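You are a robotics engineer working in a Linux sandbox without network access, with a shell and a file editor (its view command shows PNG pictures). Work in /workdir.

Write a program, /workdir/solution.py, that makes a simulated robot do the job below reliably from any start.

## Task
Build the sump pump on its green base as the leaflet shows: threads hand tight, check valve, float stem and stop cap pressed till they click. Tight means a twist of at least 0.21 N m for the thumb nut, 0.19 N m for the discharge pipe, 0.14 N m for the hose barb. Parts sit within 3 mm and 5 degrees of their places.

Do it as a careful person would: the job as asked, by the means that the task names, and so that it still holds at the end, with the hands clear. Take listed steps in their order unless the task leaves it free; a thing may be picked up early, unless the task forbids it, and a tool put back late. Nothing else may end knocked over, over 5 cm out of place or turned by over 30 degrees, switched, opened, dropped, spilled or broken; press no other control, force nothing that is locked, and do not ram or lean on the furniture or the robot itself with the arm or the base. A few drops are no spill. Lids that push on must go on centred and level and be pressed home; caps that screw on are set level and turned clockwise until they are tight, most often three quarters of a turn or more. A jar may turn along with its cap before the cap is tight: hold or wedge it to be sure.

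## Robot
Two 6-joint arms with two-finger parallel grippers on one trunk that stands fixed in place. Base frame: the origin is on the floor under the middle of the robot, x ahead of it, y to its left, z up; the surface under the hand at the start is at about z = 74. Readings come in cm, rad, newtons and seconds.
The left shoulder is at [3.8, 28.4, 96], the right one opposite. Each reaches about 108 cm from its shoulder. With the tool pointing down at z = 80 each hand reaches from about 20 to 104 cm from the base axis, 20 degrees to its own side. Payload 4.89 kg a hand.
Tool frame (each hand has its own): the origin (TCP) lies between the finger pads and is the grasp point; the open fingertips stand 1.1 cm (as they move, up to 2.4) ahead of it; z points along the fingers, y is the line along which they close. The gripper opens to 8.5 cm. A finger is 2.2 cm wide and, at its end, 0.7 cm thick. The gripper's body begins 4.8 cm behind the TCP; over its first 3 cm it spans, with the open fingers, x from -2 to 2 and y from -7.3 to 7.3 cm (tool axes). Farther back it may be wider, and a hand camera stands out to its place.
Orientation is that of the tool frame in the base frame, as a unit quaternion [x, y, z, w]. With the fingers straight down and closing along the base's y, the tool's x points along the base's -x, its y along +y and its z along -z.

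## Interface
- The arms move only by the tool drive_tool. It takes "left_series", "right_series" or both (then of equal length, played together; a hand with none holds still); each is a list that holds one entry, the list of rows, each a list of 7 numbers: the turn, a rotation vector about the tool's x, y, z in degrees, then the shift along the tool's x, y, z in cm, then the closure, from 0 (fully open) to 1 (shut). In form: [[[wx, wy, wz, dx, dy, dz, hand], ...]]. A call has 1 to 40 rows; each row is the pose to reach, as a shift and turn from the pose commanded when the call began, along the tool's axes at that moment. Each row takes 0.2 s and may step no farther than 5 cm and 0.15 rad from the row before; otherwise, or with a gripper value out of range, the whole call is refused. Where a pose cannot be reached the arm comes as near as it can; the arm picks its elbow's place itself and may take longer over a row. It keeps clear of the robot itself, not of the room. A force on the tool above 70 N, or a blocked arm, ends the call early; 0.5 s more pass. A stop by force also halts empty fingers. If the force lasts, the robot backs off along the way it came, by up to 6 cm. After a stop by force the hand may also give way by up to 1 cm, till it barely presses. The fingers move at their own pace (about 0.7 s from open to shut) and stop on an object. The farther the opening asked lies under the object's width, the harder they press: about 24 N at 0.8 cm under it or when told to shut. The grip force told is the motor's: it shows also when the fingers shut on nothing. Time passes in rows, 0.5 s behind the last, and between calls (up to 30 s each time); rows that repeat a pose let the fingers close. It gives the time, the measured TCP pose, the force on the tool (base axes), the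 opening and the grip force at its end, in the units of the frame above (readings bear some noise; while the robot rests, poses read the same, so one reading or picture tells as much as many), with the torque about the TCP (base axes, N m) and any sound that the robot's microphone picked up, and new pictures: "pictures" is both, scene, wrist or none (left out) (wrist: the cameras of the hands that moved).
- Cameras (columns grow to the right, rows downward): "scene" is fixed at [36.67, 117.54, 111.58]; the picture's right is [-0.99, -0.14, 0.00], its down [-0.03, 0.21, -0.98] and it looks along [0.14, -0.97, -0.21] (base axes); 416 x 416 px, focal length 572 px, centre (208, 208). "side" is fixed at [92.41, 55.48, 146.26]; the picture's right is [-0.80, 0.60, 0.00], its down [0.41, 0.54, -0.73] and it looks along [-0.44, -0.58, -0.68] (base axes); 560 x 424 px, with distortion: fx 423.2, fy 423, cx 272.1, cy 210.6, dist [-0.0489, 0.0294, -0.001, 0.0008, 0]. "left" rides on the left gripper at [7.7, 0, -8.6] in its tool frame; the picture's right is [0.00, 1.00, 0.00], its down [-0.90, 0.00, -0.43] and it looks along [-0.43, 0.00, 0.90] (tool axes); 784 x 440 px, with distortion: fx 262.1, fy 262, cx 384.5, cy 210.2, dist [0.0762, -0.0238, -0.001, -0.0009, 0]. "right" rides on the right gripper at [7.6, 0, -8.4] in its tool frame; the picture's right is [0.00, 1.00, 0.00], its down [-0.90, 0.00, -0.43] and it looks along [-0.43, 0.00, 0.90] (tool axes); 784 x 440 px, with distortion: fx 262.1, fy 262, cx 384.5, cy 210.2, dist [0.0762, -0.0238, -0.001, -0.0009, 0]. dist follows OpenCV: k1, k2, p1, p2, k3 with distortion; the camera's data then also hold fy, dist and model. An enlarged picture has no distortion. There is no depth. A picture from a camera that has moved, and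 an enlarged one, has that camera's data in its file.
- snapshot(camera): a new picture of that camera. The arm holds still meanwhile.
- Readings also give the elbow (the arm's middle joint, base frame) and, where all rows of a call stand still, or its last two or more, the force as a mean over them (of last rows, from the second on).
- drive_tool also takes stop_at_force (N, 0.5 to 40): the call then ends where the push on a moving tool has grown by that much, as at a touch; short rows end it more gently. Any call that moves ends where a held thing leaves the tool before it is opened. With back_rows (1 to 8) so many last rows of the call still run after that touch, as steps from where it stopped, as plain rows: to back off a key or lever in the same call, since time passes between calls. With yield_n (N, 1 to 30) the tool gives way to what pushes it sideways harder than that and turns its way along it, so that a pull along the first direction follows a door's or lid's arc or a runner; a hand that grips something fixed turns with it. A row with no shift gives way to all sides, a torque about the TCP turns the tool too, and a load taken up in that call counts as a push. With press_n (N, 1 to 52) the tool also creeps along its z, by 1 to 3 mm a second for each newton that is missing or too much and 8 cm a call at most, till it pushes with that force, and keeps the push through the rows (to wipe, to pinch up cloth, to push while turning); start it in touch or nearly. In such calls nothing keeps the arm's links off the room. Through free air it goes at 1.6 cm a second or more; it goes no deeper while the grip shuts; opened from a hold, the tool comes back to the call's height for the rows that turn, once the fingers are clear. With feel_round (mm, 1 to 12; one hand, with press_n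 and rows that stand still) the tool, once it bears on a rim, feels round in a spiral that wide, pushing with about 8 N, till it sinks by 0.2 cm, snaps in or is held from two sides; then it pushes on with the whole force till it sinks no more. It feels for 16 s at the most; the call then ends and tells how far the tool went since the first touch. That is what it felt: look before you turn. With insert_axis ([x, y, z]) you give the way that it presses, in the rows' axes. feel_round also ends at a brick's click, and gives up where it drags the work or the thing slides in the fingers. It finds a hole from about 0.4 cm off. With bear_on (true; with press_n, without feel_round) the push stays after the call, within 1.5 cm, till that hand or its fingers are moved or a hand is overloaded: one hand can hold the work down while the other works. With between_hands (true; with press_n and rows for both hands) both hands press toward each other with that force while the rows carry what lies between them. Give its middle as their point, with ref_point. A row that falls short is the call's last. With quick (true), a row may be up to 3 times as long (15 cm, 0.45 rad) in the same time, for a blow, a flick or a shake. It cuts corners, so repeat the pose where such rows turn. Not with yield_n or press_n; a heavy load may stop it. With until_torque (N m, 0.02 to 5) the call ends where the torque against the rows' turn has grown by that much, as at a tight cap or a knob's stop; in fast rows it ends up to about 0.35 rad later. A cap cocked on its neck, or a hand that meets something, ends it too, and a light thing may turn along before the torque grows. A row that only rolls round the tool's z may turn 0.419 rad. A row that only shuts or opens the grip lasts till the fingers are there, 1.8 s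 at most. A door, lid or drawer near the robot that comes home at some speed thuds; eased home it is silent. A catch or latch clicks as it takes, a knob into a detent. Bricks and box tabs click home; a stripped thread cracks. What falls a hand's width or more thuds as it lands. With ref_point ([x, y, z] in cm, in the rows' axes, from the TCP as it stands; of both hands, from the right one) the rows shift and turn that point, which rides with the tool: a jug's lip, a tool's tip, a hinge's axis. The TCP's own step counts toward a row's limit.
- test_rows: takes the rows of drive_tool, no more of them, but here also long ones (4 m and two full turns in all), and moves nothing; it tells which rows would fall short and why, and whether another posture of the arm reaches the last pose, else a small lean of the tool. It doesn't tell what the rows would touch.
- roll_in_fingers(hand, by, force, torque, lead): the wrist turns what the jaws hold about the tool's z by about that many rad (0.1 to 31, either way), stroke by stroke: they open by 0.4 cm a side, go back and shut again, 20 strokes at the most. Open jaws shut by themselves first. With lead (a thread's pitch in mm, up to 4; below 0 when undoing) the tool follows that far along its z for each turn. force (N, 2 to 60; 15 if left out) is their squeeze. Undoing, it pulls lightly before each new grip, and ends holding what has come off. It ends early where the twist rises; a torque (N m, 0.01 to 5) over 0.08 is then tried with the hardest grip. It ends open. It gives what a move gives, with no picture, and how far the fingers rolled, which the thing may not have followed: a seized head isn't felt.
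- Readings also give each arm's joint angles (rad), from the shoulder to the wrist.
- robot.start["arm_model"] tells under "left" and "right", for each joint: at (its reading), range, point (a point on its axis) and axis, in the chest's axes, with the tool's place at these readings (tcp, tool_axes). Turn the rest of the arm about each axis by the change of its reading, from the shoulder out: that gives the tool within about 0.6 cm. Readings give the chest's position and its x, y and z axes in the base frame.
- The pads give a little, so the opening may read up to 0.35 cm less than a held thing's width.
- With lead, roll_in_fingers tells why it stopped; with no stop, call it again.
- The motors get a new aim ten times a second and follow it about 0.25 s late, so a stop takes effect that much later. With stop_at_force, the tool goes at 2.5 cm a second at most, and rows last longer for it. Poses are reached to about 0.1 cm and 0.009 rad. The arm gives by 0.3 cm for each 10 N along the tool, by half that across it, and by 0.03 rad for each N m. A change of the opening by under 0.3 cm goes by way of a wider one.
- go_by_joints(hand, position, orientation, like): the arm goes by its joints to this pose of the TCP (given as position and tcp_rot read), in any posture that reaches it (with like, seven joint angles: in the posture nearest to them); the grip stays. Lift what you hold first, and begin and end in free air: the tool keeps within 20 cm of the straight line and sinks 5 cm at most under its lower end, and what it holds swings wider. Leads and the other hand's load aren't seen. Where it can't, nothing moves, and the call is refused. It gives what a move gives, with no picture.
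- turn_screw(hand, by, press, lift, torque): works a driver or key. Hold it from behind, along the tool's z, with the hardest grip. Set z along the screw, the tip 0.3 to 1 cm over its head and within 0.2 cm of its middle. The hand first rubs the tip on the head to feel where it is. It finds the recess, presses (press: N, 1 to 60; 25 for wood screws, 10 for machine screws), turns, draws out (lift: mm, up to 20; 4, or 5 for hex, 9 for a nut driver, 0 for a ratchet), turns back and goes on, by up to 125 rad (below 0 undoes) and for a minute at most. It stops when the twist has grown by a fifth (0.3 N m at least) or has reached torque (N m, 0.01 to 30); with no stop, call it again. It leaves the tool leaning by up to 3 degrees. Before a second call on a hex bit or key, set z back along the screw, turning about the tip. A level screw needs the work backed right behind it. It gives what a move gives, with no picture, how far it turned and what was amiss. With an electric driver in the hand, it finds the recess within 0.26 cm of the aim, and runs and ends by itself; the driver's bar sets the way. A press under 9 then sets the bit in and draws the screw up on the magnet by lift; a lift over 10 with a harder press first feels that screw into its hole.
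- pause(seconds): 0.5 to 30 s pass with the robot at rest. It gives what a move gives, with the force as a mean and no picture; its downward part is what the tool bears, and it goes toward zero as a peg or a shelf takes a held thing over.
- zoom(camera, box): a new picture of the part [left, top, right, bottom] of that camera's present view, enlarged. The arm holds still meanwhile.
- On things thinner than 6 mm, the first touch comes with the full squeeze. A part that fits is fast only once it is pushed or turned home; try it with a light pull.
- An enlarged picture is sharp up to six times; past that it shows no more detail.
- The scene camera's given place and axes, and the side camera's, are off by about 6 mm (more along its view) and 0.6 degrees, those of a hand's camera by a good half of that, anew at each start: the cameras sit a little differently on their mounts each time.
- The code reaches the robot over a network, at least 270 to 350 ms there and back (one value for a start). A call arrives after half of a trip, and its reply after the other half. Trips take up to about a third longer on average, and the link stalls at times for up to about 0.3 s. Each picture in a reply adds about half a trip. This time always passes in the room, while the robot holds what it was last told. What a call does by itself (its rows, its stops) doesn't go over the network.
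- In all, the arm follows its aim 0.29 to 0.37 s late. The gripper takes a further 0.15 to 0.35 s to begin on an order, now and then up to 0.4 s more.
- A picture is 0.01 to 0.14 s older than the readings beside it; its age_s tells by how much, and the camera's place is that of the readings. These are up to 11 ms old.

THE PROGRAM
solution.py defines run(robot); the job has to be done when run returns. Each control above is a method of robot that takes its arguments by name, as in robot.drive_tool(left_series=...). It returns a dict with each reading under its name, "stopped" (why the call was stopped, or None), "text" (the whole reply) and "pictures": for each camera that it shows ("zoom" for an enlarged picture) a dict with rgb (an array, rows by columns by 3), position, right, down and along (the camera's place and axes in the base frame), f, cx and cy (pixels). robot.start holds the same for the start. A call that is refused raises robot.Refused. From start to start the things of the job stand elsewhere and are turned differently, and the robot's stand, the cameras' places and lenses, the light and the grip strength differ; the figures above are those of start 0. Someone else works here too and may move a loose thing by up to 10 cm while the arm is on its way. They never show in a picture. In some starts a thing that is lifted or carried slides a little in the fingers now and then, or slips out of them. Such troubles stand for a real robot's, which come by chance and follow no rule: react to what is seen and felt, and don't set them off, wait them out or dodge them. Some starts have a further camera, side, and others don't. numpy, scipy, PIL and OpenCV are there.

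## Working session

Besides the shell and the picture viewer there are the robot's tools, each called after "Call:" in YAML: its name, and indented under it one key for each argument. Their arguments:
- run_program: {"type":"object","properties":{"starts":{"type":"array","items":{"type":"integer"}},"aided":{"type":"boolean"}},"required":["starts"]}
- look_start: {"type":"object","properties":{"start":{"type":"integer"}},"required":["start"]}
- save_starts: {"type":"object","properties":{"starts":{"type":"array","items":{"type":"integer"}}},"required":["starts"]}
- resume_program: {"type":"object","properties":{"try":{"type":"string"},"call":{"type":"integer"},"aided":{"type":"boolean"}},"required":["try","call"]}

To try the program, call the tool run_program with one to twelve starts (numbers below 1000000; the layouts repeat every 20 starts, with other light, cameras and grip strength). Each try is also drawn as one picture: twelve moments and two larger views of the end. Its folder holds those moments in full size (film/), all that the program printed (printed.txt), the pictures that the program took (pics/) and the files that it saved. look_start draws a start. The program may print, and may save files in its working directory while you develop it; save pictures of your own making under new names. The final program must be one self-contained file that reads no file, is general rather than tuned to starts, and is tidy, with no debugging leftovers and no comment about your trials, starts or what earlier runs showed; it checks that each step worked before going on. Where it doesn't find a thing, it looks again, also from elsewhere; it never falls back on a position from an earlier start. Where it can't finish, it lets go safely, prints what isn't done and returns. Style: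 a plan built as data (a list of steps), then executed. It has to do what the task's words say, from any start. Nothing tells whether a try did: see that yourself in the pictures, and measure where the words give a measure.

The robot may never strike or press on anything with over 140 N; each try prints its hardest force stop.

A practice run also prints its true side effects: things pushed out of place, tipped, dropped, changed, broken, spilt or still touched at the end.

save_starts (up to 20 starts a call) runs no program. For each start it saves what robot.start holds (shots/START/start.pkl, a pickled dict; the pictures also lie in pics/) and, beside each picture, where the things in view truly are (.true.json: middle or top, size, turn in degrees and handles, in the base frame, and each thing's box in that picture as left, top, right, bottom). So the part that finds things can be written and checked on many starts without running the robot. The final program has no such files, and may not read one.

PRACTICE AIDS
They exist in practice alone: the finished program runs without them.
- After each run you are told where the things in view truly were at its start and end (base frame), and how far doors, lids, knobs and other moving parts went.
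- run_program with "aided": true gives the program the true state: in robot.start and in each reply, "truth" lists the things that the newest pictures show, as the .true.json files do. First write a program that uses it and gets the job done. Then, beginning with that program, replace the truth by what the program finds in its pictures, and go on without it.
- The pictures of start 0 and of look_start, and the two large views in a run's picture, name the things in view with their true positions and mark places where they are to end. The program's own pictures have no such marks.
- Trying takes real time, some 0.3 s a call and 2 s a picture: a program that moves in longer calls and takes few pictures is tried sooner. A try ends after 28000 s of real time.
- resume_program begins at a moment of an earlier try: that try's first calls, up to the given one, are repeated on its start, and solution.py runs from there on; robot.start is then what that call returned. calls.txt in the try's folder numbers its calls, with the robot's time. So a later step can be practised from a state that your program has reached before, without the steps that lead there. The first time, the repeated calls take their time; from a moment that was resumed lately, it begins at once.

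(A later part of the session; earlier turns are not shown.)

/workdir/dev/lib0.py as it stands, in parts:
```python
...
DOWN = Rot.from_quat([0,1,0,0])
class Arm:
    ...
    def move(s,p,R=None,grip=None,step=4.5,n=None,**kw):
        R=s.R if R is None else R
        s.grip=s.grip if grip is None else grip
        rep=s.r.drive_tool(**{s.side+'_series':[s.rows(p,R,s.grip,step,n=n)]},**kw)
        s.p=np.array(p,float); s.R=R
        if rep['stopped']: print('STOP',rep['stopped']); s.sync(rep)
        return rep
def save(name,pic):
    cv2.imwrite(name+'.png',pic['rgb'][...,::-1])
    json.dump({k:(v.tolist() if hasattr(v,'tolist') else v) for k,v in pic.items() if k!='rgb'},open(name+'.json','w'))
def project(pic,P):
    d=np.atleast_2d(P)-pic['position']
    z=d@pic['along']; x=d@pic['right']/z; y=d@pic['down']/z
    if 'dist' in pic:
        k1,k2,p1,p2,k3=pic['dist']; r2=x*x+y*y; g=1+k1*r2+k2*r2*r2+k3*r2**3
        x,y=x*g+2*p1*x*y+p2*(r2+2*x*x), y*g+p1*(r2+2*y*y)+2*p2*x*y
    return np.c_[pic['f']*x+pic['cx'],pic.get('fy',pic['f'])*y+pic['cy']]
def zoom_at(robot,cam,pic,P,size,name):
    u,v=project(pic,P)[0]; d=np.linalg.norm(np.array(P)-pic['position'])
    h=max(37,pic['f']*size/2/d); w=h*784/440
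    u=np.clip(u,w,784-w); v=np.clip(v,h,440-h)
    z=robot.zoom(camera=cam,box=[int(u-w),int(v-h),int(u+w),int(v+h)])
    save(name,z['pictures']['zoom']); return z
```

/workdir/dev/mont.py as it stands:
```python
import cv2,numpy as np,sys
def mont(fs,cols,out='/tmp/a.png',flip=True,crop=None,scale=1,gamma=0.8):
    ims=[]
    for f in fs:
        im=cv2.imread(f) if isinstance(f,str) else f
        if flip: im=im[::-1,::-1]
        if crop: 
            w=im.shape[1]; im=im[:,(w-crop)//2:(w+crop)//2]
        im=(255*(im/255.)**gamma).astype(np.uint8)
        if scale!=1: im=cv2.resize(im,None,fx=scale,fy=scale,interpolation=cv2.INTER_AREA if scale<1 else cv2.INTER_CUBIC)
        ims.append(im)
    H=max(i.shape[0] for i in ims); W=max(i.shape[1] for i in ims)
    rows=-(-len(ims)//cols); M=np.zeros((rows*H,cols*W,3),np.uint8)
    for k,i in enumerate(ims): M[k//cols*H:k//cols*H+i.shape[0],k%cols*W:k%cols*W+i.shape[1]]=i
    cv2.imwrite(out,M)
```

View /tmp/a.png

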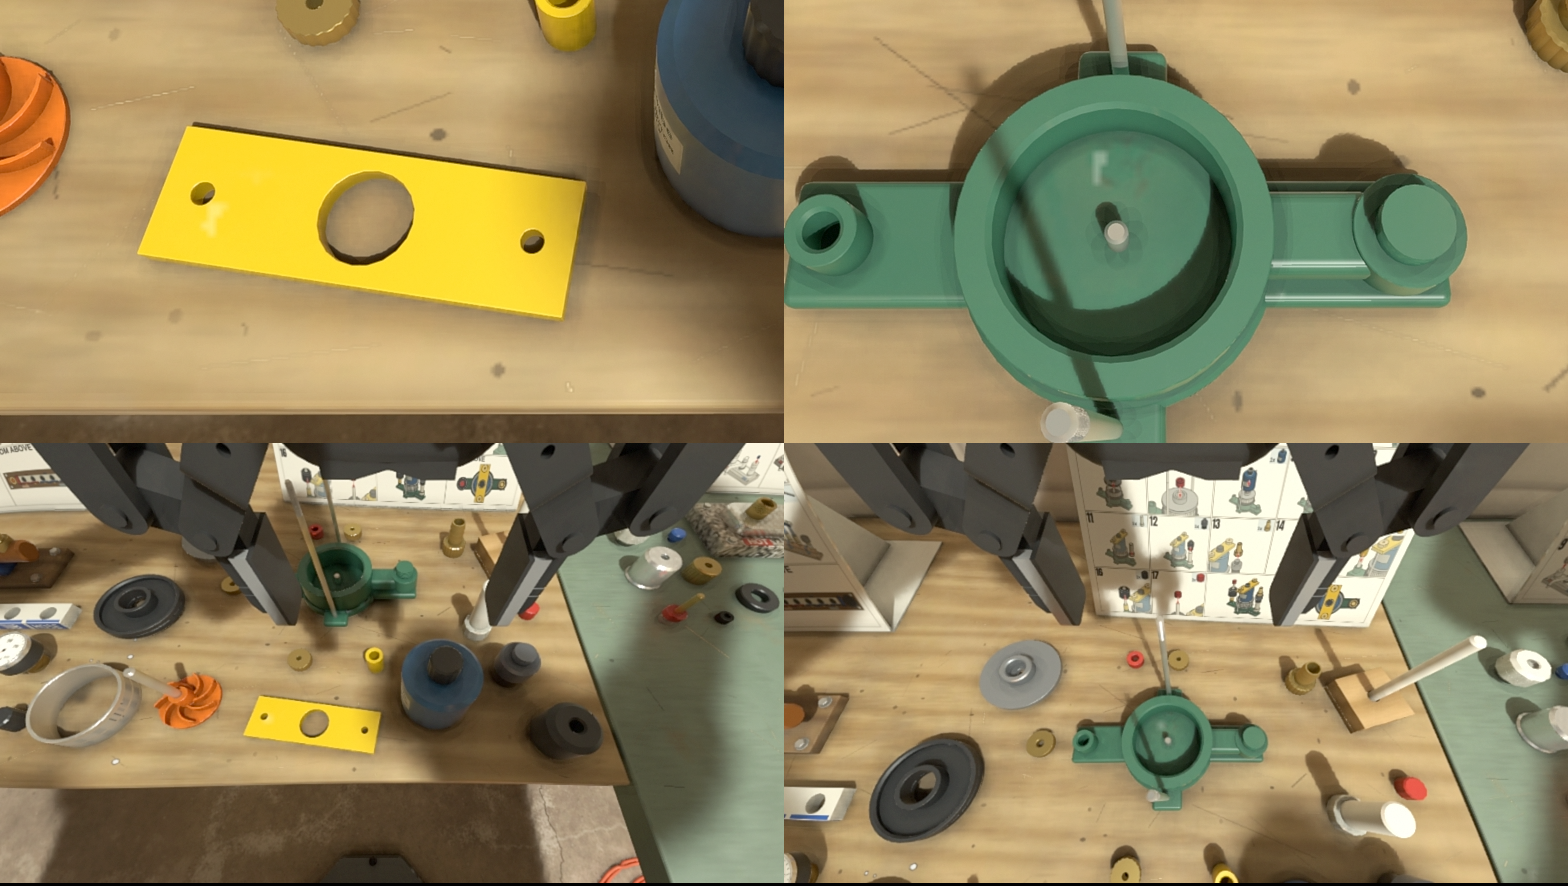

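View /tmp/b.png

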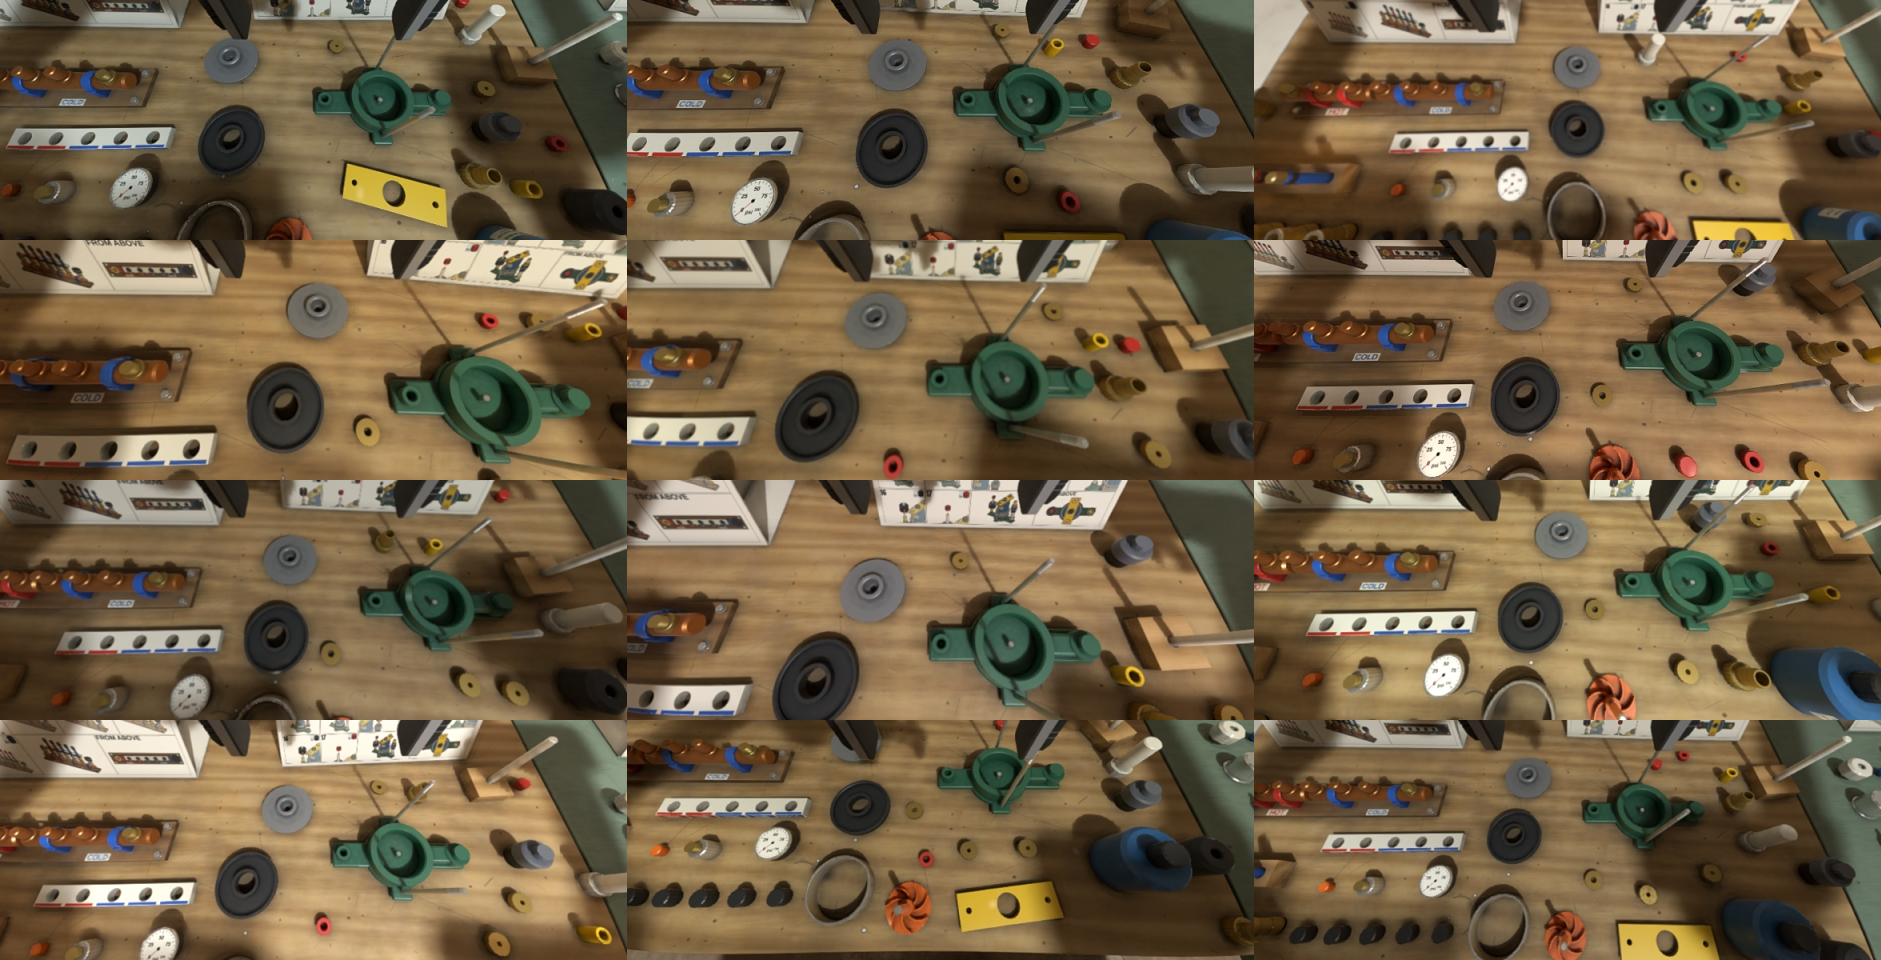

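```bash
cd /workdir; cat > dev/tr.py <<'EOF'
import json,glob,pickle,numpy as np
def truth(s):
    T={}
    for f in glob.glob(f'/workdir/shots/{s}/pics/*.true.json'):
        for t in json.load(open(f))['things']:
            T[(t['name'],tuple(t['centre']))]=t
    return list(T.values())
def start(s): return pickle.load(open(f'/workdir/shots/{s}/start.pkl','rb'))
EOF
cd dev; python3 -c "
from tr import *
from collections import defaultdict
D=defaultdict(list)
for s in range(20):
    st=start(s); p=st['pictures']
    print(s,st['left_position'],st['right_position'],p['left']['f'],p['left']['rgb'].shape,p['left'].get('dist'),p['scene']['position'],p['side']['position'] if 'side' in p else None, np.round(p['left']['position']-st['left_position'],2))
    for t in truth(s): D[t['name']].append(t['centre']+t['size']+t['foot_top_z'])
for k,v in D.items(): v=np.array(v); print(k,v.min(0),v.max(0))
"
cd ..; cat dev/lib0.py > solution.py; cat >> solution.py <<'EOF'
def run(robot):
    L=Arm(robot,'left'); Rr=Arm(robot,'right')
    Rr.move([60,-22,112])
    R=Rot.from_euler('x',-65,degrees=True)*Rot.from_euler('z',90,degrees=True)*DOWN
    print(R.as_matrix())
    L.move([60,12,118],R)
    for k,(yaw,g) in enumerate([(0,0),(90,0),(90,0.62),(-45,0.62),(90,1),(0,1)]):
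        rep=Rr.move([60,-22,112],Rot.from_euler('z',yaw,degrees=True)*DOWN,grip=g,n=18)
        print(rep['right_finger_gap'],rep['right_finger_force'],rep['right_position'])
        pic=robot.snapshot(camera='left')['pictures']['left']; save('v%d'%k,pic)
        zoom_at(robot,'left',pic,[60,-22,123],30,'z%d'%k)
        save('r%d'%k,robot.snapshot(camera='right')['pictures']['right'])
EOF
```

```text
0 [59.18, 20.01, 103.42] [61.63, -40.63, 105.4] 262.1 (440, 784, 3) [ 0.0762 -0.0238 -0.001  -0.0009  0.    ] [ 36.67 117.54 111.58] [ 92.41  55.48 146.26] [-7.75  0.05  8.58]
1 [60.67, 19.15, 108.63] [57.09, -35.43, 109.09] 262.1 (440, 784, 3) [ 0.0762 -0.0238 -0.001  -0.0009  0.    ] [ 28.72 -82.77 121.32] [ 91.18 -40.54 159.85] [-7.79 -0.02  8.58]
2 [53.63, 16.31, 103.35] [64.27, -30.09, 103.95] 262.1 (440, 784, 3) [ 0.0762 -0.0238 -0.001  -0.0009  0.    ] [  3.14 -65.91 129.32] [ -6.33  63.05 139.42] [-7.67  0.09  8.57]
3 [60.06, 3.33, 100.38] [50.49, -45.8, 100.94] 262.1 (440, 784, 3) [ 0.0762 -0.0238 -0.001  -0.0009  0.    ] [  1.02  56.8  122.31] [  89.92 -101.43  168.73] [-7.64 -0.13  8.54]
4 [58.4, 32.25, 109.54] [64.7, -29.62, 107.49] 262.1 (440, 784, 3) [ 0.0762 -0.0238 -0.001  -0.0009  0.    ] [ 18.93 -75.26 118.19] [ 90.8   54.47 152.33] [-7.59  0.    8.59]
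5 [62.86, 27.67, 98.83] [64.07, -25.97, 100.9] 262.1 (440, 784, 3) [ 0.0762 -0.0238 -0.001  -0.0009  0.    ] [ 14.46  85.04 117.16] [ -6.46 -93.48 152.78] [-7.62  0.07  8.58]
6 [60.59, 4.41, 99.77] [50.71, -46.72, 109.0] 262.1 (440, 784, 3) [ 0.0762 -0.0238 -0.001  -0.0009  0.    ] [   8.58 -122.64  136.49] [  7.72  60.09 139.01] [-7.73  0.11  8.57]
7 [61.44, 30.27, 102.06] [51.53, -22.05, 101.08] 262.1 (440, 784, 3) [ 0.0762 -0.0238 -0.001  -0.0009  0.    ] [ -6.01  72.82 124.98] [ 24.09 114.41 157.12] [-7.78 -0.02  8.57]
8 [57.12, 19.55, 104.25] [62.15, -32.1, 100.64] 262.1 (440, 784, 3) [ 0.0762 -0.0238 -0.001  -0.0009  0.    ] [  0.28  66.74 126.74] [ 86.19  49.33 156.56] [-7.64  0.02  8.6 ]
9 [64.04, 9.76, 100.82] [52.32, -36.36, 100.97] 262.1 (440, 784, 3) [ 0.0762 -0.0238 -0.001  -0.0009  0.    ] [ 11.86 118.75 113.71] [ -4.25 -64.21 139.66] [-7.58  0.01  8.59]
10 [59.28, 19.76, 102.42] [68.35, -43.04, 105.93] 262.1 (440, 784, 3) [ 0.0762 -0.0238 -0.001  -0.0009  0.    ] [ 29.02 115.18 118.87] [ 91.67  76.53 177.5 ] [-7.78 -0.01  8.57]
11 [58.67, 14.29, 107.07] [50.13, -32.28, 105.08] 262.1 (440, 784, 3) [ 0.0762 -0.0238 -0.001  -0.0009  0.    ] [ 12.61 -77.2  125.74] [ 18.2   65.77 145.38] [-7.71 -0.05  8.58]
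12 [55.09, 10.43, 102.12] [60.25, -27.23, 104.06] 262.1 (440, 784, 3) [ 0.0762 -0.0238 -0.001  -0.0009  0.    ] [ 24.19 -76.79 108.23] [ 30.33  65.32 145.14] [-7.52  0.03  8.4 ]
13 [55.27, 9.15, 108.39] [63.43, -40.09, 108.62] 262.1 (440, 784, 3) [ 0.0762 -0.0238 -0.001  -0.0009  0.    ] [  7.6   63.29 124.25] [ 21.57 -78.19 134.66] [-7.6   0.06  8.58]
14 [55.21, 9.5, 109.68] [55.24, -28.89, 108.6] 262.1 (440, 784, 3) [ 0.0762 -0.0238 -0.001  -0.0009  0.    ] [   9.51 -117.64  116.81] [ 15.15  65.8  147.55] [-7.68  0.1   8.59]
15 [60.96, 14.93, 108.6] [58.72, -45.36, 107.04] 262.1 (440, 784, 3) [ 0.0762 -0.0238 -0.001  -0.0009  0.    ] [  6.98  65.12 121.45] [  3.31 -65.41 145.49] [-7.77 -0.04  8.57]
16 [61.88, 33.3, 101.01] [57.17, -15.87, 103.4] 262.1 (440, 784, 3) [ 0.0762 -0.0238 -0.001  -0.0009  0.    ] [ -2.01  74.09 124.2 ] [ 10.39 -34.02 156.67] [-7.63  0.1   8.58]
17 [60.0, 12.94, 106.55] [51.85, -35.15, 108.98] 262.1 (440, 784, 3) [ 0.0762 -0.0238 -0.001  -0.0009  0.    ] [ 14.48 -84.5  117.12] [ 10.88  59.3  145.66] [-7.75  0.08  8.57]
18 [66.51, 32.85, 104.03] [64.49, -25.22, 104.67] 262.1 (440, 784, 3) [ 0.0762 -0.0238 -0.001  -0.0009  0.    ] [  0.16  64.21 107.58] [ 98.01  63.98 142.69] [-7.54 -0.02  8.57]
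19 [53.16, 17.81, 108.19] [67.72, -33.74, 102.12] 262.1 (440, 784, 3) [ 0.0762 -0.0238 -0.001  -0.0009  0.    ] [ 44.81 -86.89 112.73] [ 79.45  47.68 162.2 ] [-7.64 -0.08  8.57]
thrust bush [ 34.7 -14.7  74.4   3.2   3.2   0.8  74.   74.8] [71.8 28.8 74.4  3.2  3.2  0.8 74.  74.8]
impeller [36.4  4.8 78.2  6.8  6.8  8.5 74.  82.5] [55.3 24.7 78.2  6.8  6.8  8.5 74.  82.5]
inlet plate [51.  11.7 75.3 10.4 10.4  2.5 74.  76.5] [69.1 37.9 75.3 10.4 10.4  2.5 74.  76.5]
intake screen [36.5 17.6 75.4  9.2  9.2  2.8 74.  76.8] [53.2 36.9 75.4  9.2  9.2  2.8 74.  76.8]
seal plate [65.2 12.5 75.4 10.4 10.4  2.7 74.  76.7] [82.8 39.9 75.4 10.4 10.4  2.7 74.  76.7]
shaft seal [ 31.4 -22.9  74.6   2.4   2.4   1.2  74.   75.2] [79.6 19.4 74.6  2.4  2.4  1.2 74.  75.2]
pump motor [ 35.  -25.5  79.    8.4   8.4  10.   74.   84. ] [52.8 -5.  79.   8.4  8.4 10.  74.  84. ]
pump yoke [ 35.1 -11.2  74.5   4.8  15.    1.   74.   75. ] [51.3 10.5 74.5  4.8 15.   1.  74.  75. ]
float spacer [ 44.5 -34.   75.5   2.2   2.2   3.   74.   77. ] [89.3  7.9 75.5  2.2  2.2  3.  74.  77. ]
float [ 33.1 -38.   76.5   5.4   5.4   5.   74.   79. ] [ 59.4 -16.5  76.5   5.4   5.4   5.   74.   79. ]
thumb nut [ 37.6 -37.6  74.7   3.    3.    1.5  74.   75.5] [83.4 18.2 74.7  3.   3.   1.5 74.  75.5]
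discharge pipe [ 40.6 -32.2  78.2   3.8   3.8   8.5  74.   82.5] [85.4 23.6 78.2  3.8  3.8  8.5 74.  82.5]
check valve [ 47.9 -33.6  77.    4.6   4.6   6.   74.   80. ] [77.8 -2.5 77.   4.6  4.6  6.  74.  80. ]
hose barb [ 43.1 -30.8  76.5   3.6   3.6   5.   74.   79. ] [76.   6.7 76.5  3.6  3.6  5.  74.  79. ]
float stem [ 58.2 -33.6  82.3   1.2   1.2  15.   74.8  89.8] [ 85.  -13.3  82.3   1.2   1.2  15.   74.8  89.8]
```

Call:
run_program:
  starts: [0]

```text
start 0: the program ran to its end; ended at 43 s after 26 calls; force stops 0; side effects: none; picture: runs/006_start0/film.png
truly, at the start (base frame, cm): thrust bush middle [67.7, 16.4, 74.4], turned -15.0 degrees; impeller middle [49.4, 16.8, 78.2], turned -104.0 degrees; inlet plate middle [63.1, 27.2, 75.3], turned -83.0 degrees; intake screen middle [48.6, 27.2, 75.4], turned -88.0 degrees; seal plate middle [77.2, 20.9, 75.4], turned -3.0 degrees; shaft seal middle [79.6, 5.6, 74.6], turned 17.0 degrees; pump motor middle [49.9, -13.0, 79.0], turned 177.0 degrees; pump yoke middle [46.2, 1.5, 74.5], turned -8.0 degrees; float spacer middle [54.3, -5.4, 75.5], turned -157.0 degrees; float middle [45.0, -26.3, 76.5], turned 81.0 degrees; thumb nut middle [54.6, 4.5, 74.7], turned -58.0 degrees; thumb nut middle [79.2, -0.7, 74.7], turned 118.0 degrees; discharge pipe middle [60.1, -19.5, 78.2], turned -71.0 degrees; check valve middle [53.0, -22.6, 77.0], turned -70.0 degrees; hose barb middle [76.0, -17.5, 76.5], turned 3.0 degrees; float stem middle [73.1, -25.0, 82.3], turned -74.0 degrees
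truly, at the end (base frame, cm): thrust bush middle [67.7, 16.4, 74.4], turned -15.0 degrees; impeller middle [49.4, 16.8, 78.2], turned -104.0 degrees; inlet plate middle [63.1, 27.2, 75.3], turned -83.0 degrees; intake screen middle [48.6, 27.2, 75.4], turned -88.0 degrees; seal plate middle [77.2, 20.9, 75.4], turned -3.0 degrees; shaft seal middle [79.6, 5.6, 74.6], turned 17.0 degrees; pump motor middle [49.9, -13.0, 79.0], turned 177.0 degrees; pump yoke middle [46.2, 1.5, 74.5], turned -8.0 degrees; float spacer middle [54.3, -5.4, 75.5], turned -157.0 degrees; float middle [45.0, -26.3, 76.5], turned 81.0 degrees; thumb nut middle [54.6, 4.5, 74.7], turned -58.0 degrees; thumb nut middle [79.2, -0.7, 74.7], turned 118.0 degrees; discharge pipe middle [60.1, -19.5, 78.2], turned -71.0 degrees; check valve middle [53.0, -22.6, 77.0], turned -70.0 degrees; hose barb middle [76.0, -17.5, 76.5], turned 3.0 degrees; float stem middle [73.1, -25.0, 82.3], turned -74.0 degrees
[[-1.94289029e-16 -1.00000000e+00 -5.55111512e-17]
 [-4.22618262e-01  1.38777878e-16 -9.06307787e-01]
 [ 9.06307787e-01 -1.66533454e-16 -4.22618262e-01]]
8.52 0.0 [59.75, -22.32, 111.87]
8.52 0.0 [59.92, -21.94, 112.03]
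3.25 0.1 [59.92, -21.94, 112.04]
3.25 0.1 [59.96, -22.03, 112.01]
0.01 17.7 [60.02, -22.02, 112.01]
0.01 17.7 [59.95, -22.0, 112.05]
```

```bash
cd /workdir/dev; python3 -c "
from mont import *
d='../runs/006_start0/'
mont([d+'z%d.png'%k for k in range(6)],3,'/tmp/a.png',crop=500,flip=False,gamma=0.55,scale=1.2)
mont([d+'r%d.png'%k for k in (0,2,4)],3,'/tmp/b.png',crop=560,flip=True,gamma=0.7)
"
```

```text
(no output)
```

View /tmp/a.png

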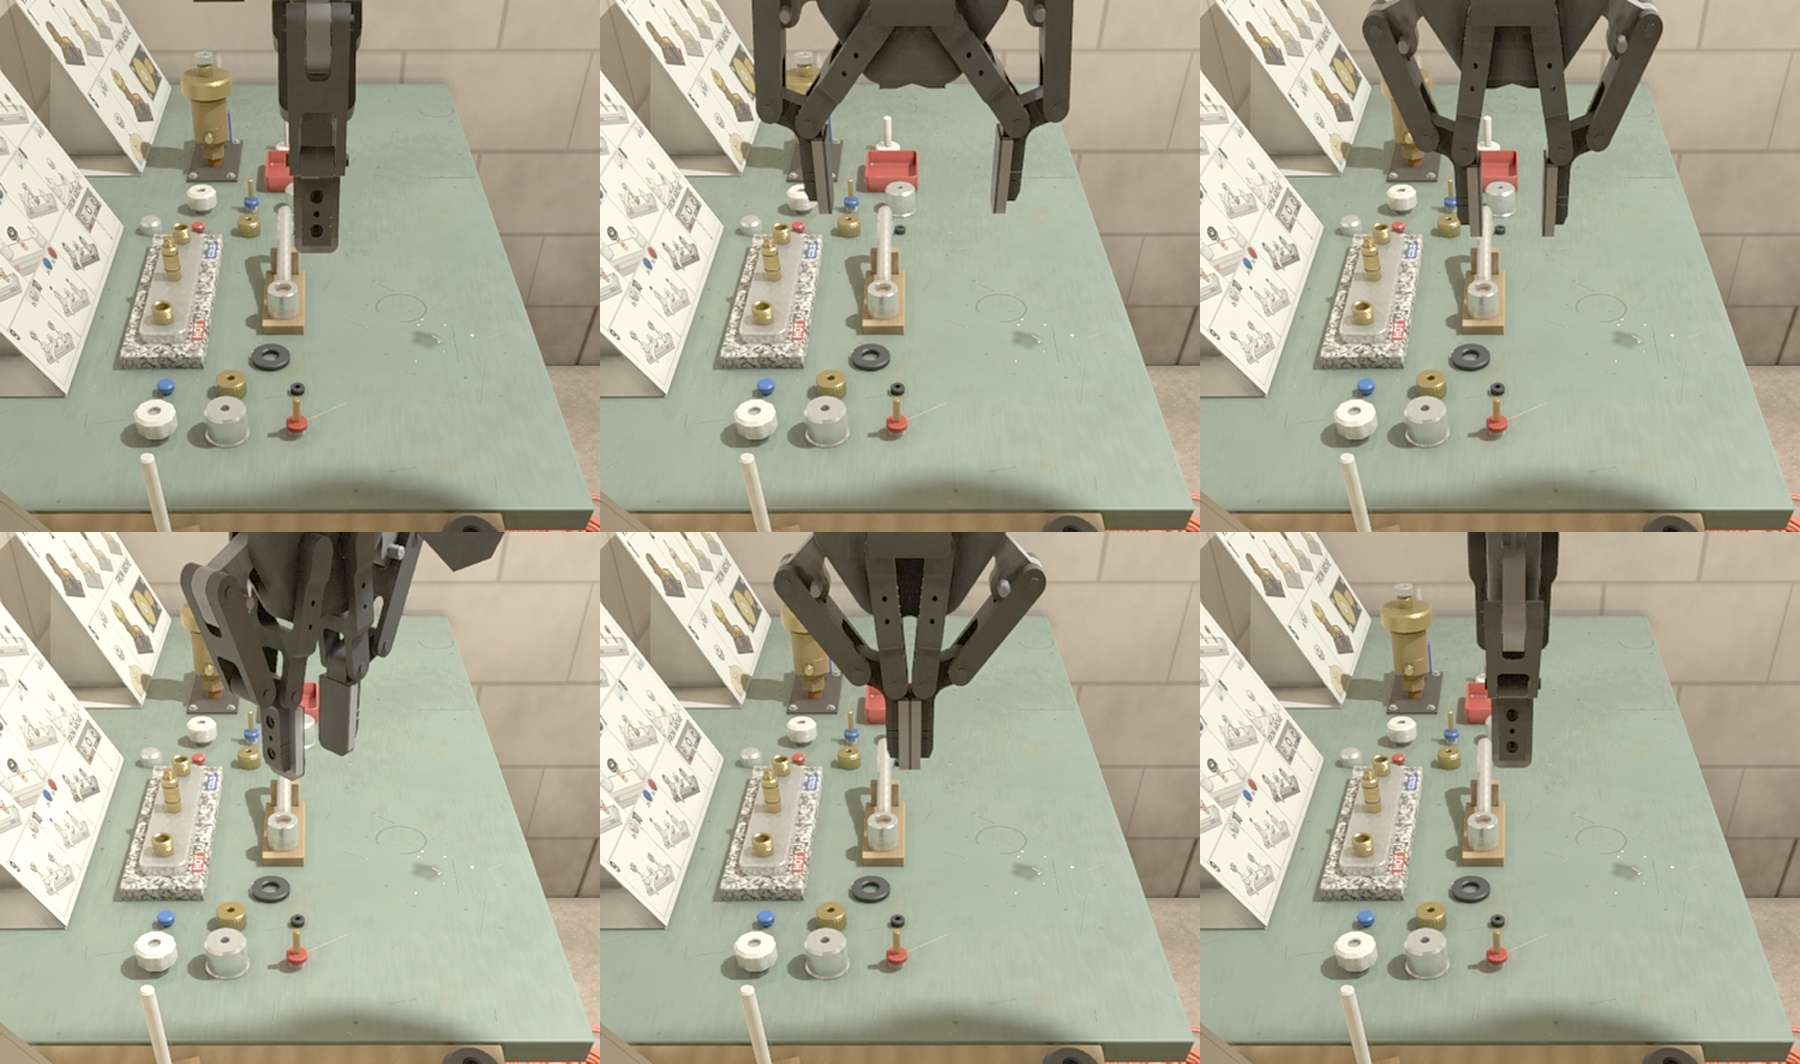

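View /tmp/b.png

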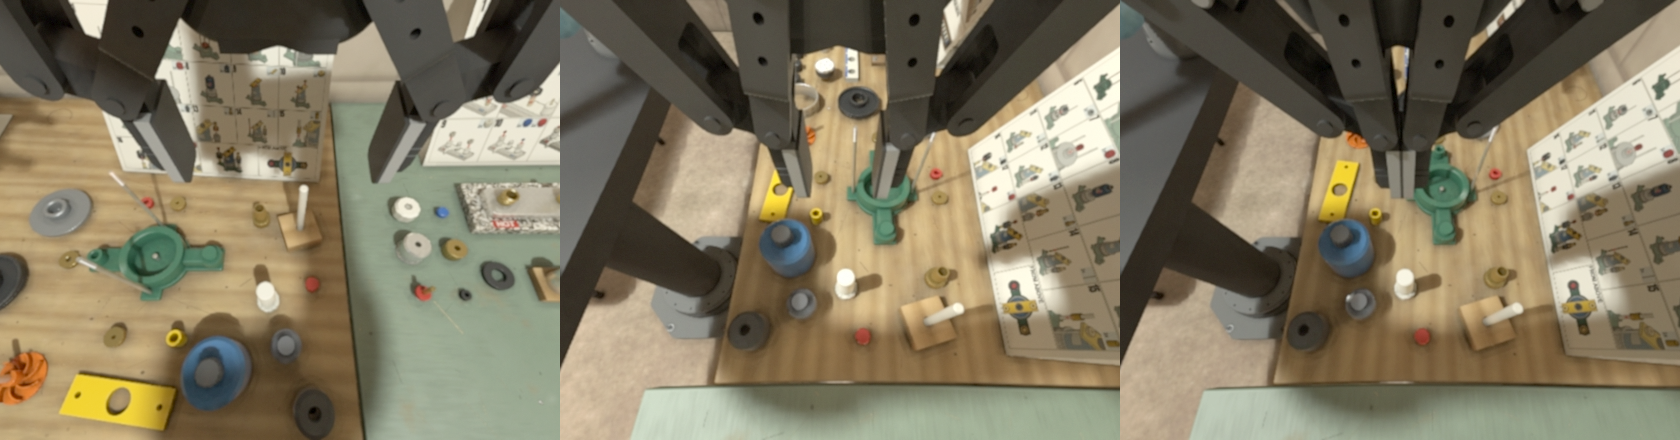

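```bash
cd /workdir; cat dev/lib0.py > solution.py; cat >> solution.py <<'EOF'
def run(robot):
    L=Arm(robot,'left'); Rr=Arm(robot,'right')
    Rr.move([60,-22,104])
    R=Rot.from_euler('x',-115.5,degrees=True)*Rot.from_euler('z',90,degrees=True)*DOWN
    R=Rot.from_euler('x',-64.5,degrees=True)*Rot.from_euler('z',-90,degrees=True)*DOWN
    print(R.as_matrix())
    L.move([60,25,117],R)
    for k,(yaw,g) in enumerate([(0,0.62),(90,0),(-90,0.62),(-90,1)]):
        rep=Rr.move([60,-22,104],Rot.from_euler('z',yaw,degrees=True)*DOWN,grip=g,n=24)
        rep=robot.pause(seconds=0.5)
        print(rep['right_finger_gap'],rep['right_finger_force'],rep['right_position'],rep['right_tcp_rot'])
        pic=robot.snapshot(camera='left')['pictures']['left']; save('v%d'%k,pic)
        zoom_at(robot,'left',pic,[60,-22,114],30,'z%d'%k)
EOF
```

```text
(no output)
```

Call:
run_program:
  starts: [0]

```text
start 0: the program ran to its end; ended at 39 s after 18 calls; force stops 0; side effects: none; picture: runs/007_start0/film.png
truly, at the start (base frame, cm): thrust bush middle [67.7, 16.4, 74.4], turned -15.0 degrees; impeller middle [49.4, 16.8, 78.2], turned -104.0 degrees; inlet plate middle [63.1, 27.2, 75.3], turned -83.0 degrees; intake screen middle [48.6, 27.2, 75.4], turned -88.0 degrees; seal plate middle [77.2, 20.9, 75.4], turned -3.0 degrees; shaft seal middle [79.6, 5.6, 74.6], turned 17.0 degrees; pump motor middle [49.9, -13.0, 79.0], turned 177.0 degrees; pump yoke middle [46.2, 1.5, 74.5], turned -8.0 degrees; float spacer middle [54.3, -5.4, 75.5], turned -157.0 degrees; float middle [45.0, -26.3, 76.5], turned 81.0 degrees; thumb nut middle [54.6, 4.5, 74.7], turned -58.0 degrees; thumb nut middle [79.2, -0.7, 74.7], turned 118.0 degrees; discharge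 pipe middle [60.1, -19.5, 78.2], turned -71.0 degrees; check valve middle [53.0, -22.6, 77.0], turned -70.0 degrees; hose barb middle [76.0, -17.5, 76.5], turned 3.0 degrees; float stem middle [73.1, -25.0, 82.3], turned -74.0 degrees
truly, at the end (base frame, cm): thrust bush middle [67.7, 16.4, 74.4], turned -15.0 degrees; impeller middle [49.4, 16.8, 78.2], turned -104.0 degrees; inlet plate middle [63.1, 27.2, 75.3], turned -83.0 degrees; intake screen middle [48.6, 27.2, 75.4], turned -88.0 degrees; seal plate middle [77.2, 20.9, 75.4], turned -3.0 degrees; shaft seal middle [79.6, 5.6, 74.6], turned 17.0 degrees; pump motor middle [49.9, -13.0, 79.0], turned 177.0 degrees; pump yoke middle [46.2, 1.5, 74.5], turned -8.0 degrees; float spacer middle [54.3, -5.4, 75.5], turned -157.0 degrees; float middle [45.0, -26.3, 76.5], turned 81.0 degrees; thumb nut middle [54.6, 4.5, 74.7], turned -58.0 degrees; thumb nut middle [79.2, -0.7, 74.7], turned 118.0 degrees; discharge pipe middle [60.1, -19.5, 78.2], turned -71.0 degrees; check valve middle [53.0, -22.6, 77.0], turned -70.0 degrees; hose barb middle [76.0, -17.5, 76.5], turned 3.0 degrees; float stem middle [73.1, -25.0, 82.3], turned -74.0 degrees
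[[-1.66533454e-16  1.00000000e+00  5.55111512e-17]
 [ 4.30511097e-01  5.55111512e-17 -9.02585284e-01]
 [-9.02585284e-01 -1.66533454e-16 -4.30511097e-01]]
3.24 0.0 [59.83, -22.31, 103.87] [0.0, 1.0, 0.0, 0.0]
8.49 0.1 [59.91, -22.03, 103.99] [-0.706, 0.708, 0.001, -0.001]
3.26 0.0 [60.0, -21.97, 103.91] [0.706, 0.708, -0.001, 0.0]
0.0 19.7 [60.0, -21.97, 103.91] [0.706, 0.708, -0.001, 0.0]
```

```bash
cd /workdir/dev; python3 -c "
from mont import *
import json,glob
from lib0 import project
d=sorted(glob.glob('../runs/007*'))[0]+'/'
ims=[]
for k in range(4):
    im=cv2.imread(d+'z%d.png'%k); p={a:np.array(b) for a,b in json.load(open(d+'z%d.json'%k)).items()}
    im=cv2.resize((255*(im/255.)**0.55).astype(np.uint8),None,fx=2,fy=2,interpolation=cv2.INTER_CUBIC)
    for x in range(-12,13,2):
        for z in range(-2,25,2):
            u,v=project(p,[60+x,-22,104+z])[0]*2+.5
            cv2.circle(im,(int(u),int(v)),3 if x==0 or z%10==0 else 2,(0,0,255) if x==0 or z%10==0 else (0,255,255),-1)
    ims.append(im)
mont(ims,2,'/tmp/a.png',crop=900,flip=False,gamma=1)
"
```

```text
(no output)
```

View /tmp/a.png

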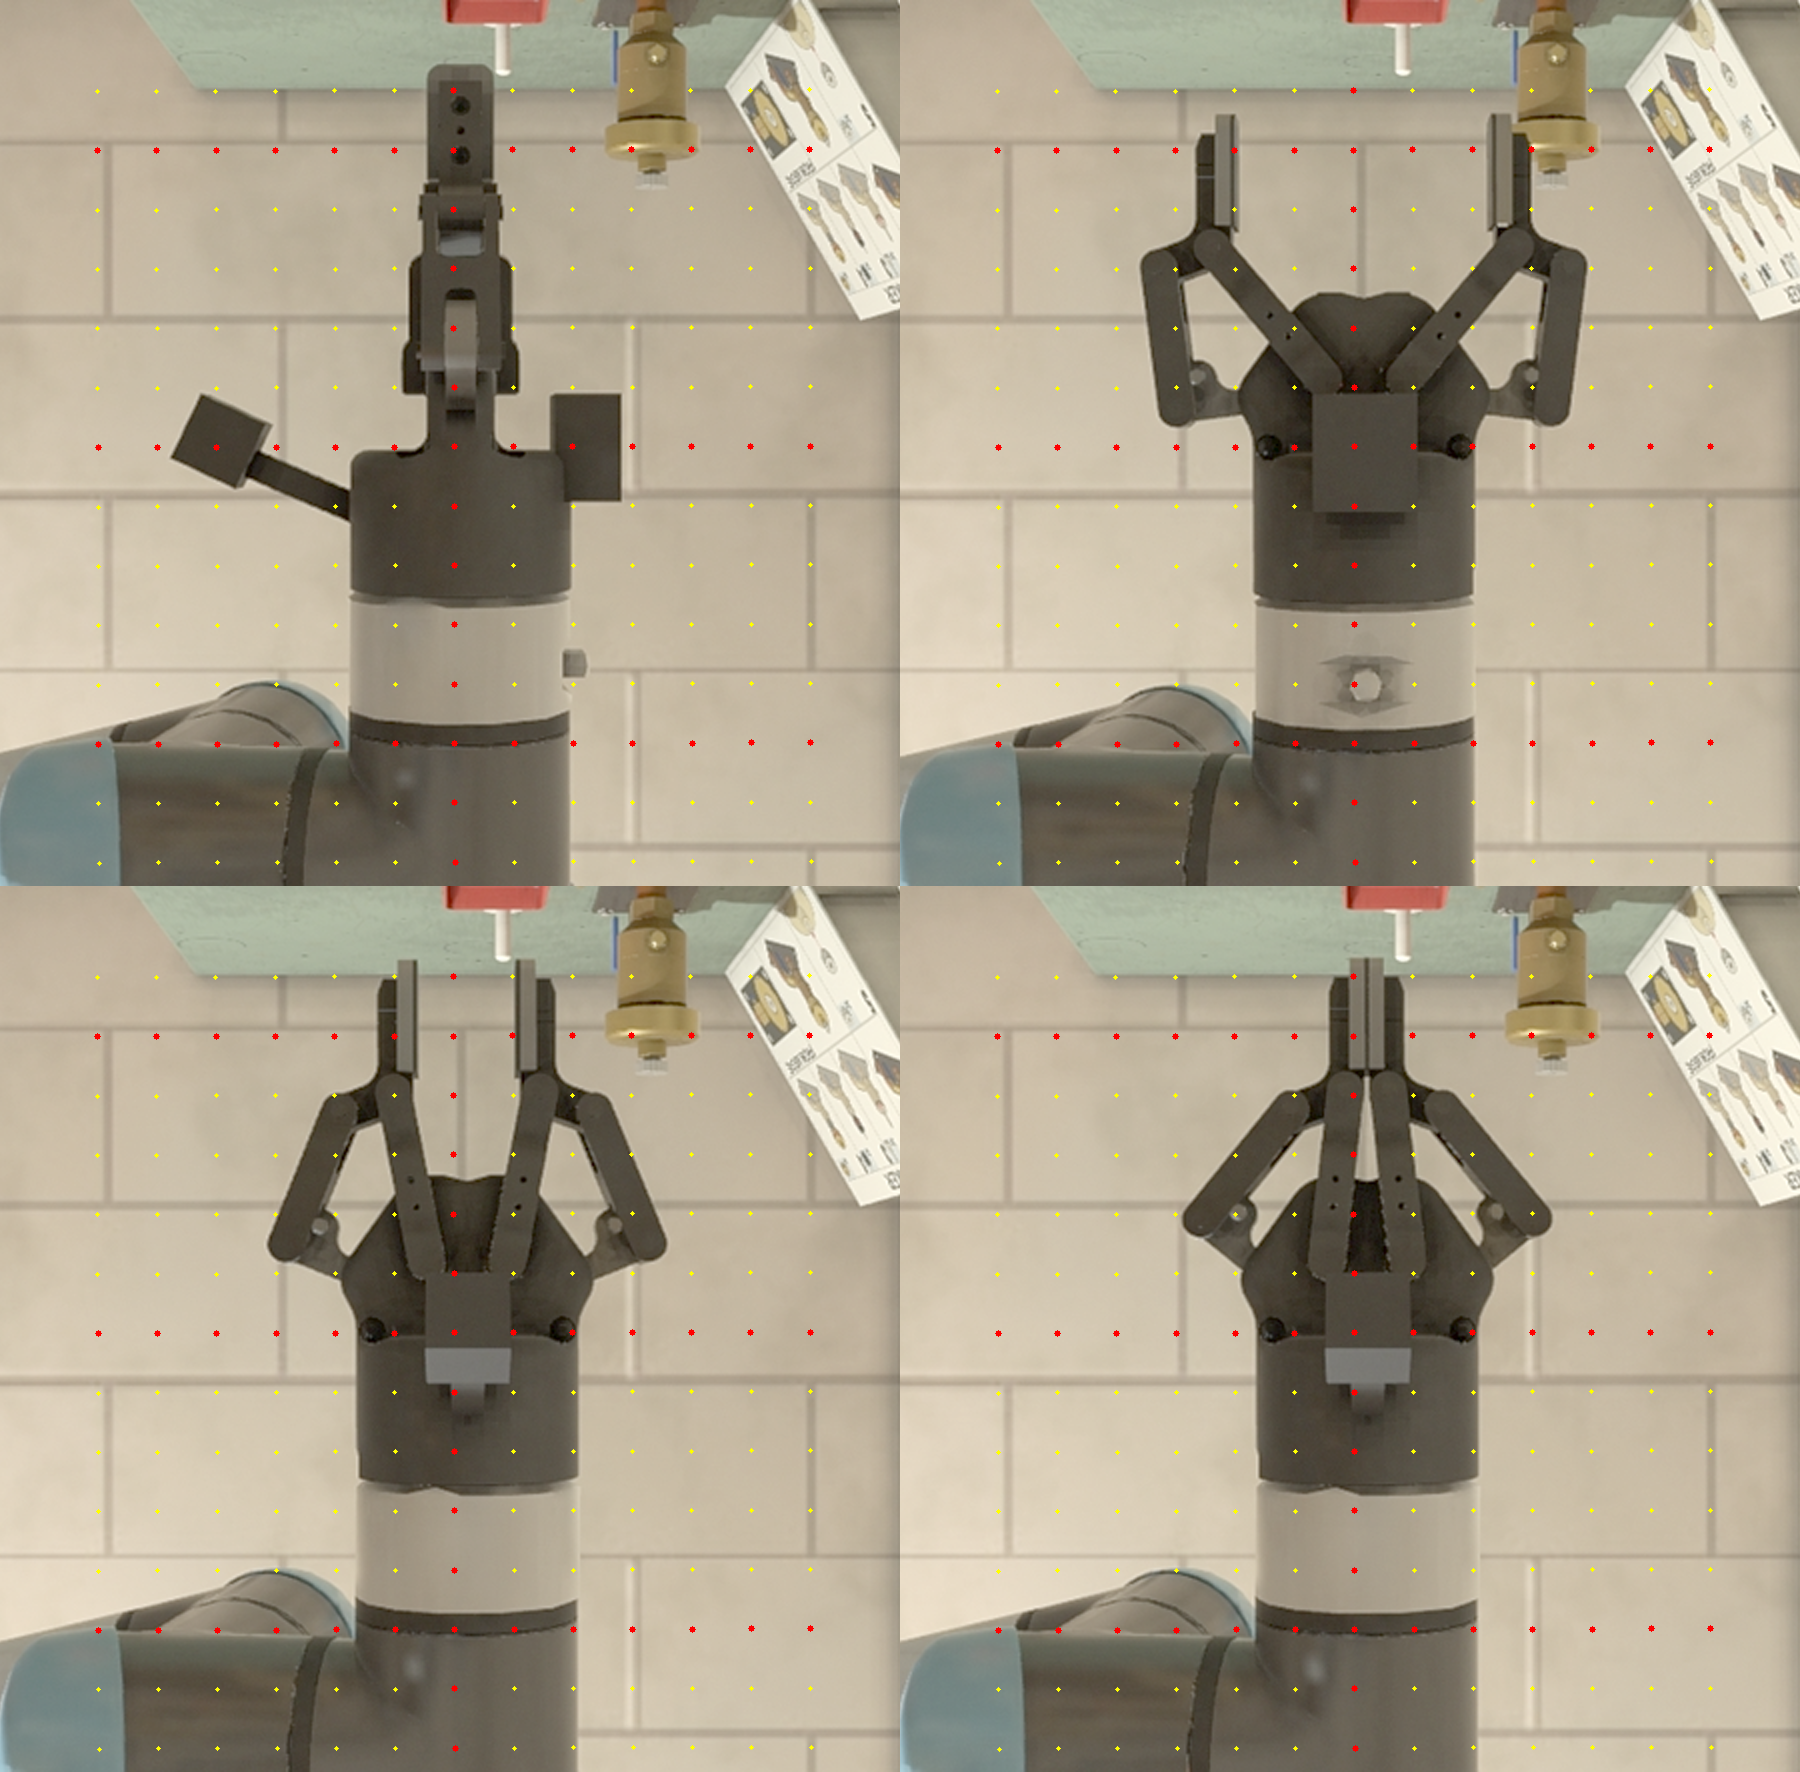

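```bash
cd /workdir; cat dev/lib0.py > solution.py; cat >> solution.py <<'EOF'
def run(robot):
    L=Arm(robot,'left'); Rr=Arm(robot,'right')
    T={t['name']:t for t in robot.start['truth']}
    Rr.move([45,-60,112])
    log={}
    def view(target,dist,yaw,tilt,names,tag,off=0):
        R=Rot.from_euler('z',yaw,degrees=True)*Rot.from_euler('y',-tilt,degrees=True)*DOWN
        al=R.apply(Rot.from_euler('y',off,degrees=True).apply([-0.43,0,0.903]))
        p=np.array(target)-al*dist-R.apply([7.7,0,-8.6])
        L.move([L.p[0],L.p[1],max(L.p[2],102)])
        L.move([p[0],p[1],max(p[2],102)],R)
        rep=L.move(p,R)
        rep=robot.pause(seconds=1); print(tag,'cmd',p.round(2),rep['left_position'],rep['left_tcp_rot'])
        pic=robot.snapshot(camera='left')['pictures']['left']; save('v_%s'%tag,pic)
        log[tag]={k:v for k,v in rep.items() if k not in('pictures','truth')}
        for n in names:
            if isinstance(n,str): zoom_at(robot,'left',pic,T[n]['centre'],max(T[n]['size'])*1.25,'z_%s_%s'%(tag,n.replace(' ','')))
            else: zoom_at(robot,'left',pic,n[1],n[2],'z_%s_%s'%(tag,n[0]))
    B=[67.7,-0.5,77]
    for k,(yaw,tilt) in enumerate([(0,0),(-90,0),(80,0),(-150,0),(-45,-20),(35,20)]):
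        view(B,33,yaw,tilt,[('base',B,24),('mid',B,13)],'B%d'%k,off=12 if tilt==0 else 0)
    view([67.7,-0.5,84],30,-60,35,[('base',[67.7,-0.5,84],22),('tips',[67.7,-0.5,91],9),('boss',[67.5,-10,77],6),('sock',[68,9,77],6)],'B6',off=5)
    view([58,24,75],28,0,0,['impeller','inlet plate','intake screen','thrust bush','seal plate'],'P0')
    view([56,22,75],30,90,25,['impeller','inlet plate','intake screen','thrust bush','seal plate'],'P1')
    view([51,-12,77],30,-90,25,['pump motor','discharge pipe','check valve','float spacer','float','pump yoke',('nut',[54.6,4.5,74.7],4)],'P2')
    view([52,-19,77],36,0,35,['pump motor','discharge pipe','check valve','float','hose barb',('cap',[62,-27,75],3)],'P3')
    view([73,-15,77],33,-60,10,['hose barb',('cap',[62,-27,75],3),'float stem','shaft seal',('nut',[79.2,-0.7,74.7],4)],'P4')
    pickle.dump(log,open('log.pkl','wb'))
    L.move([L.p[0],L.p[1],105]); L.move([65,0,105],DOWN)
    for goal in ([66,1,103],[64,2,101],[66,-3,104]):
        goal=np.array(goal,float); rep=L.move(goal)
        for i in range(5):
            e=goal-rep['left_position']; print('err',e.round(2),rep['left_tcp_rot'],rep['time_s'])
            if i==0: rep=robot.pause(seconds=0.5); e=goal-rep['left_position']; print(' settled',e.round(2))
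            rep=L.move(L.p+e,n=2)
EOF
```

```text
(no output)
```

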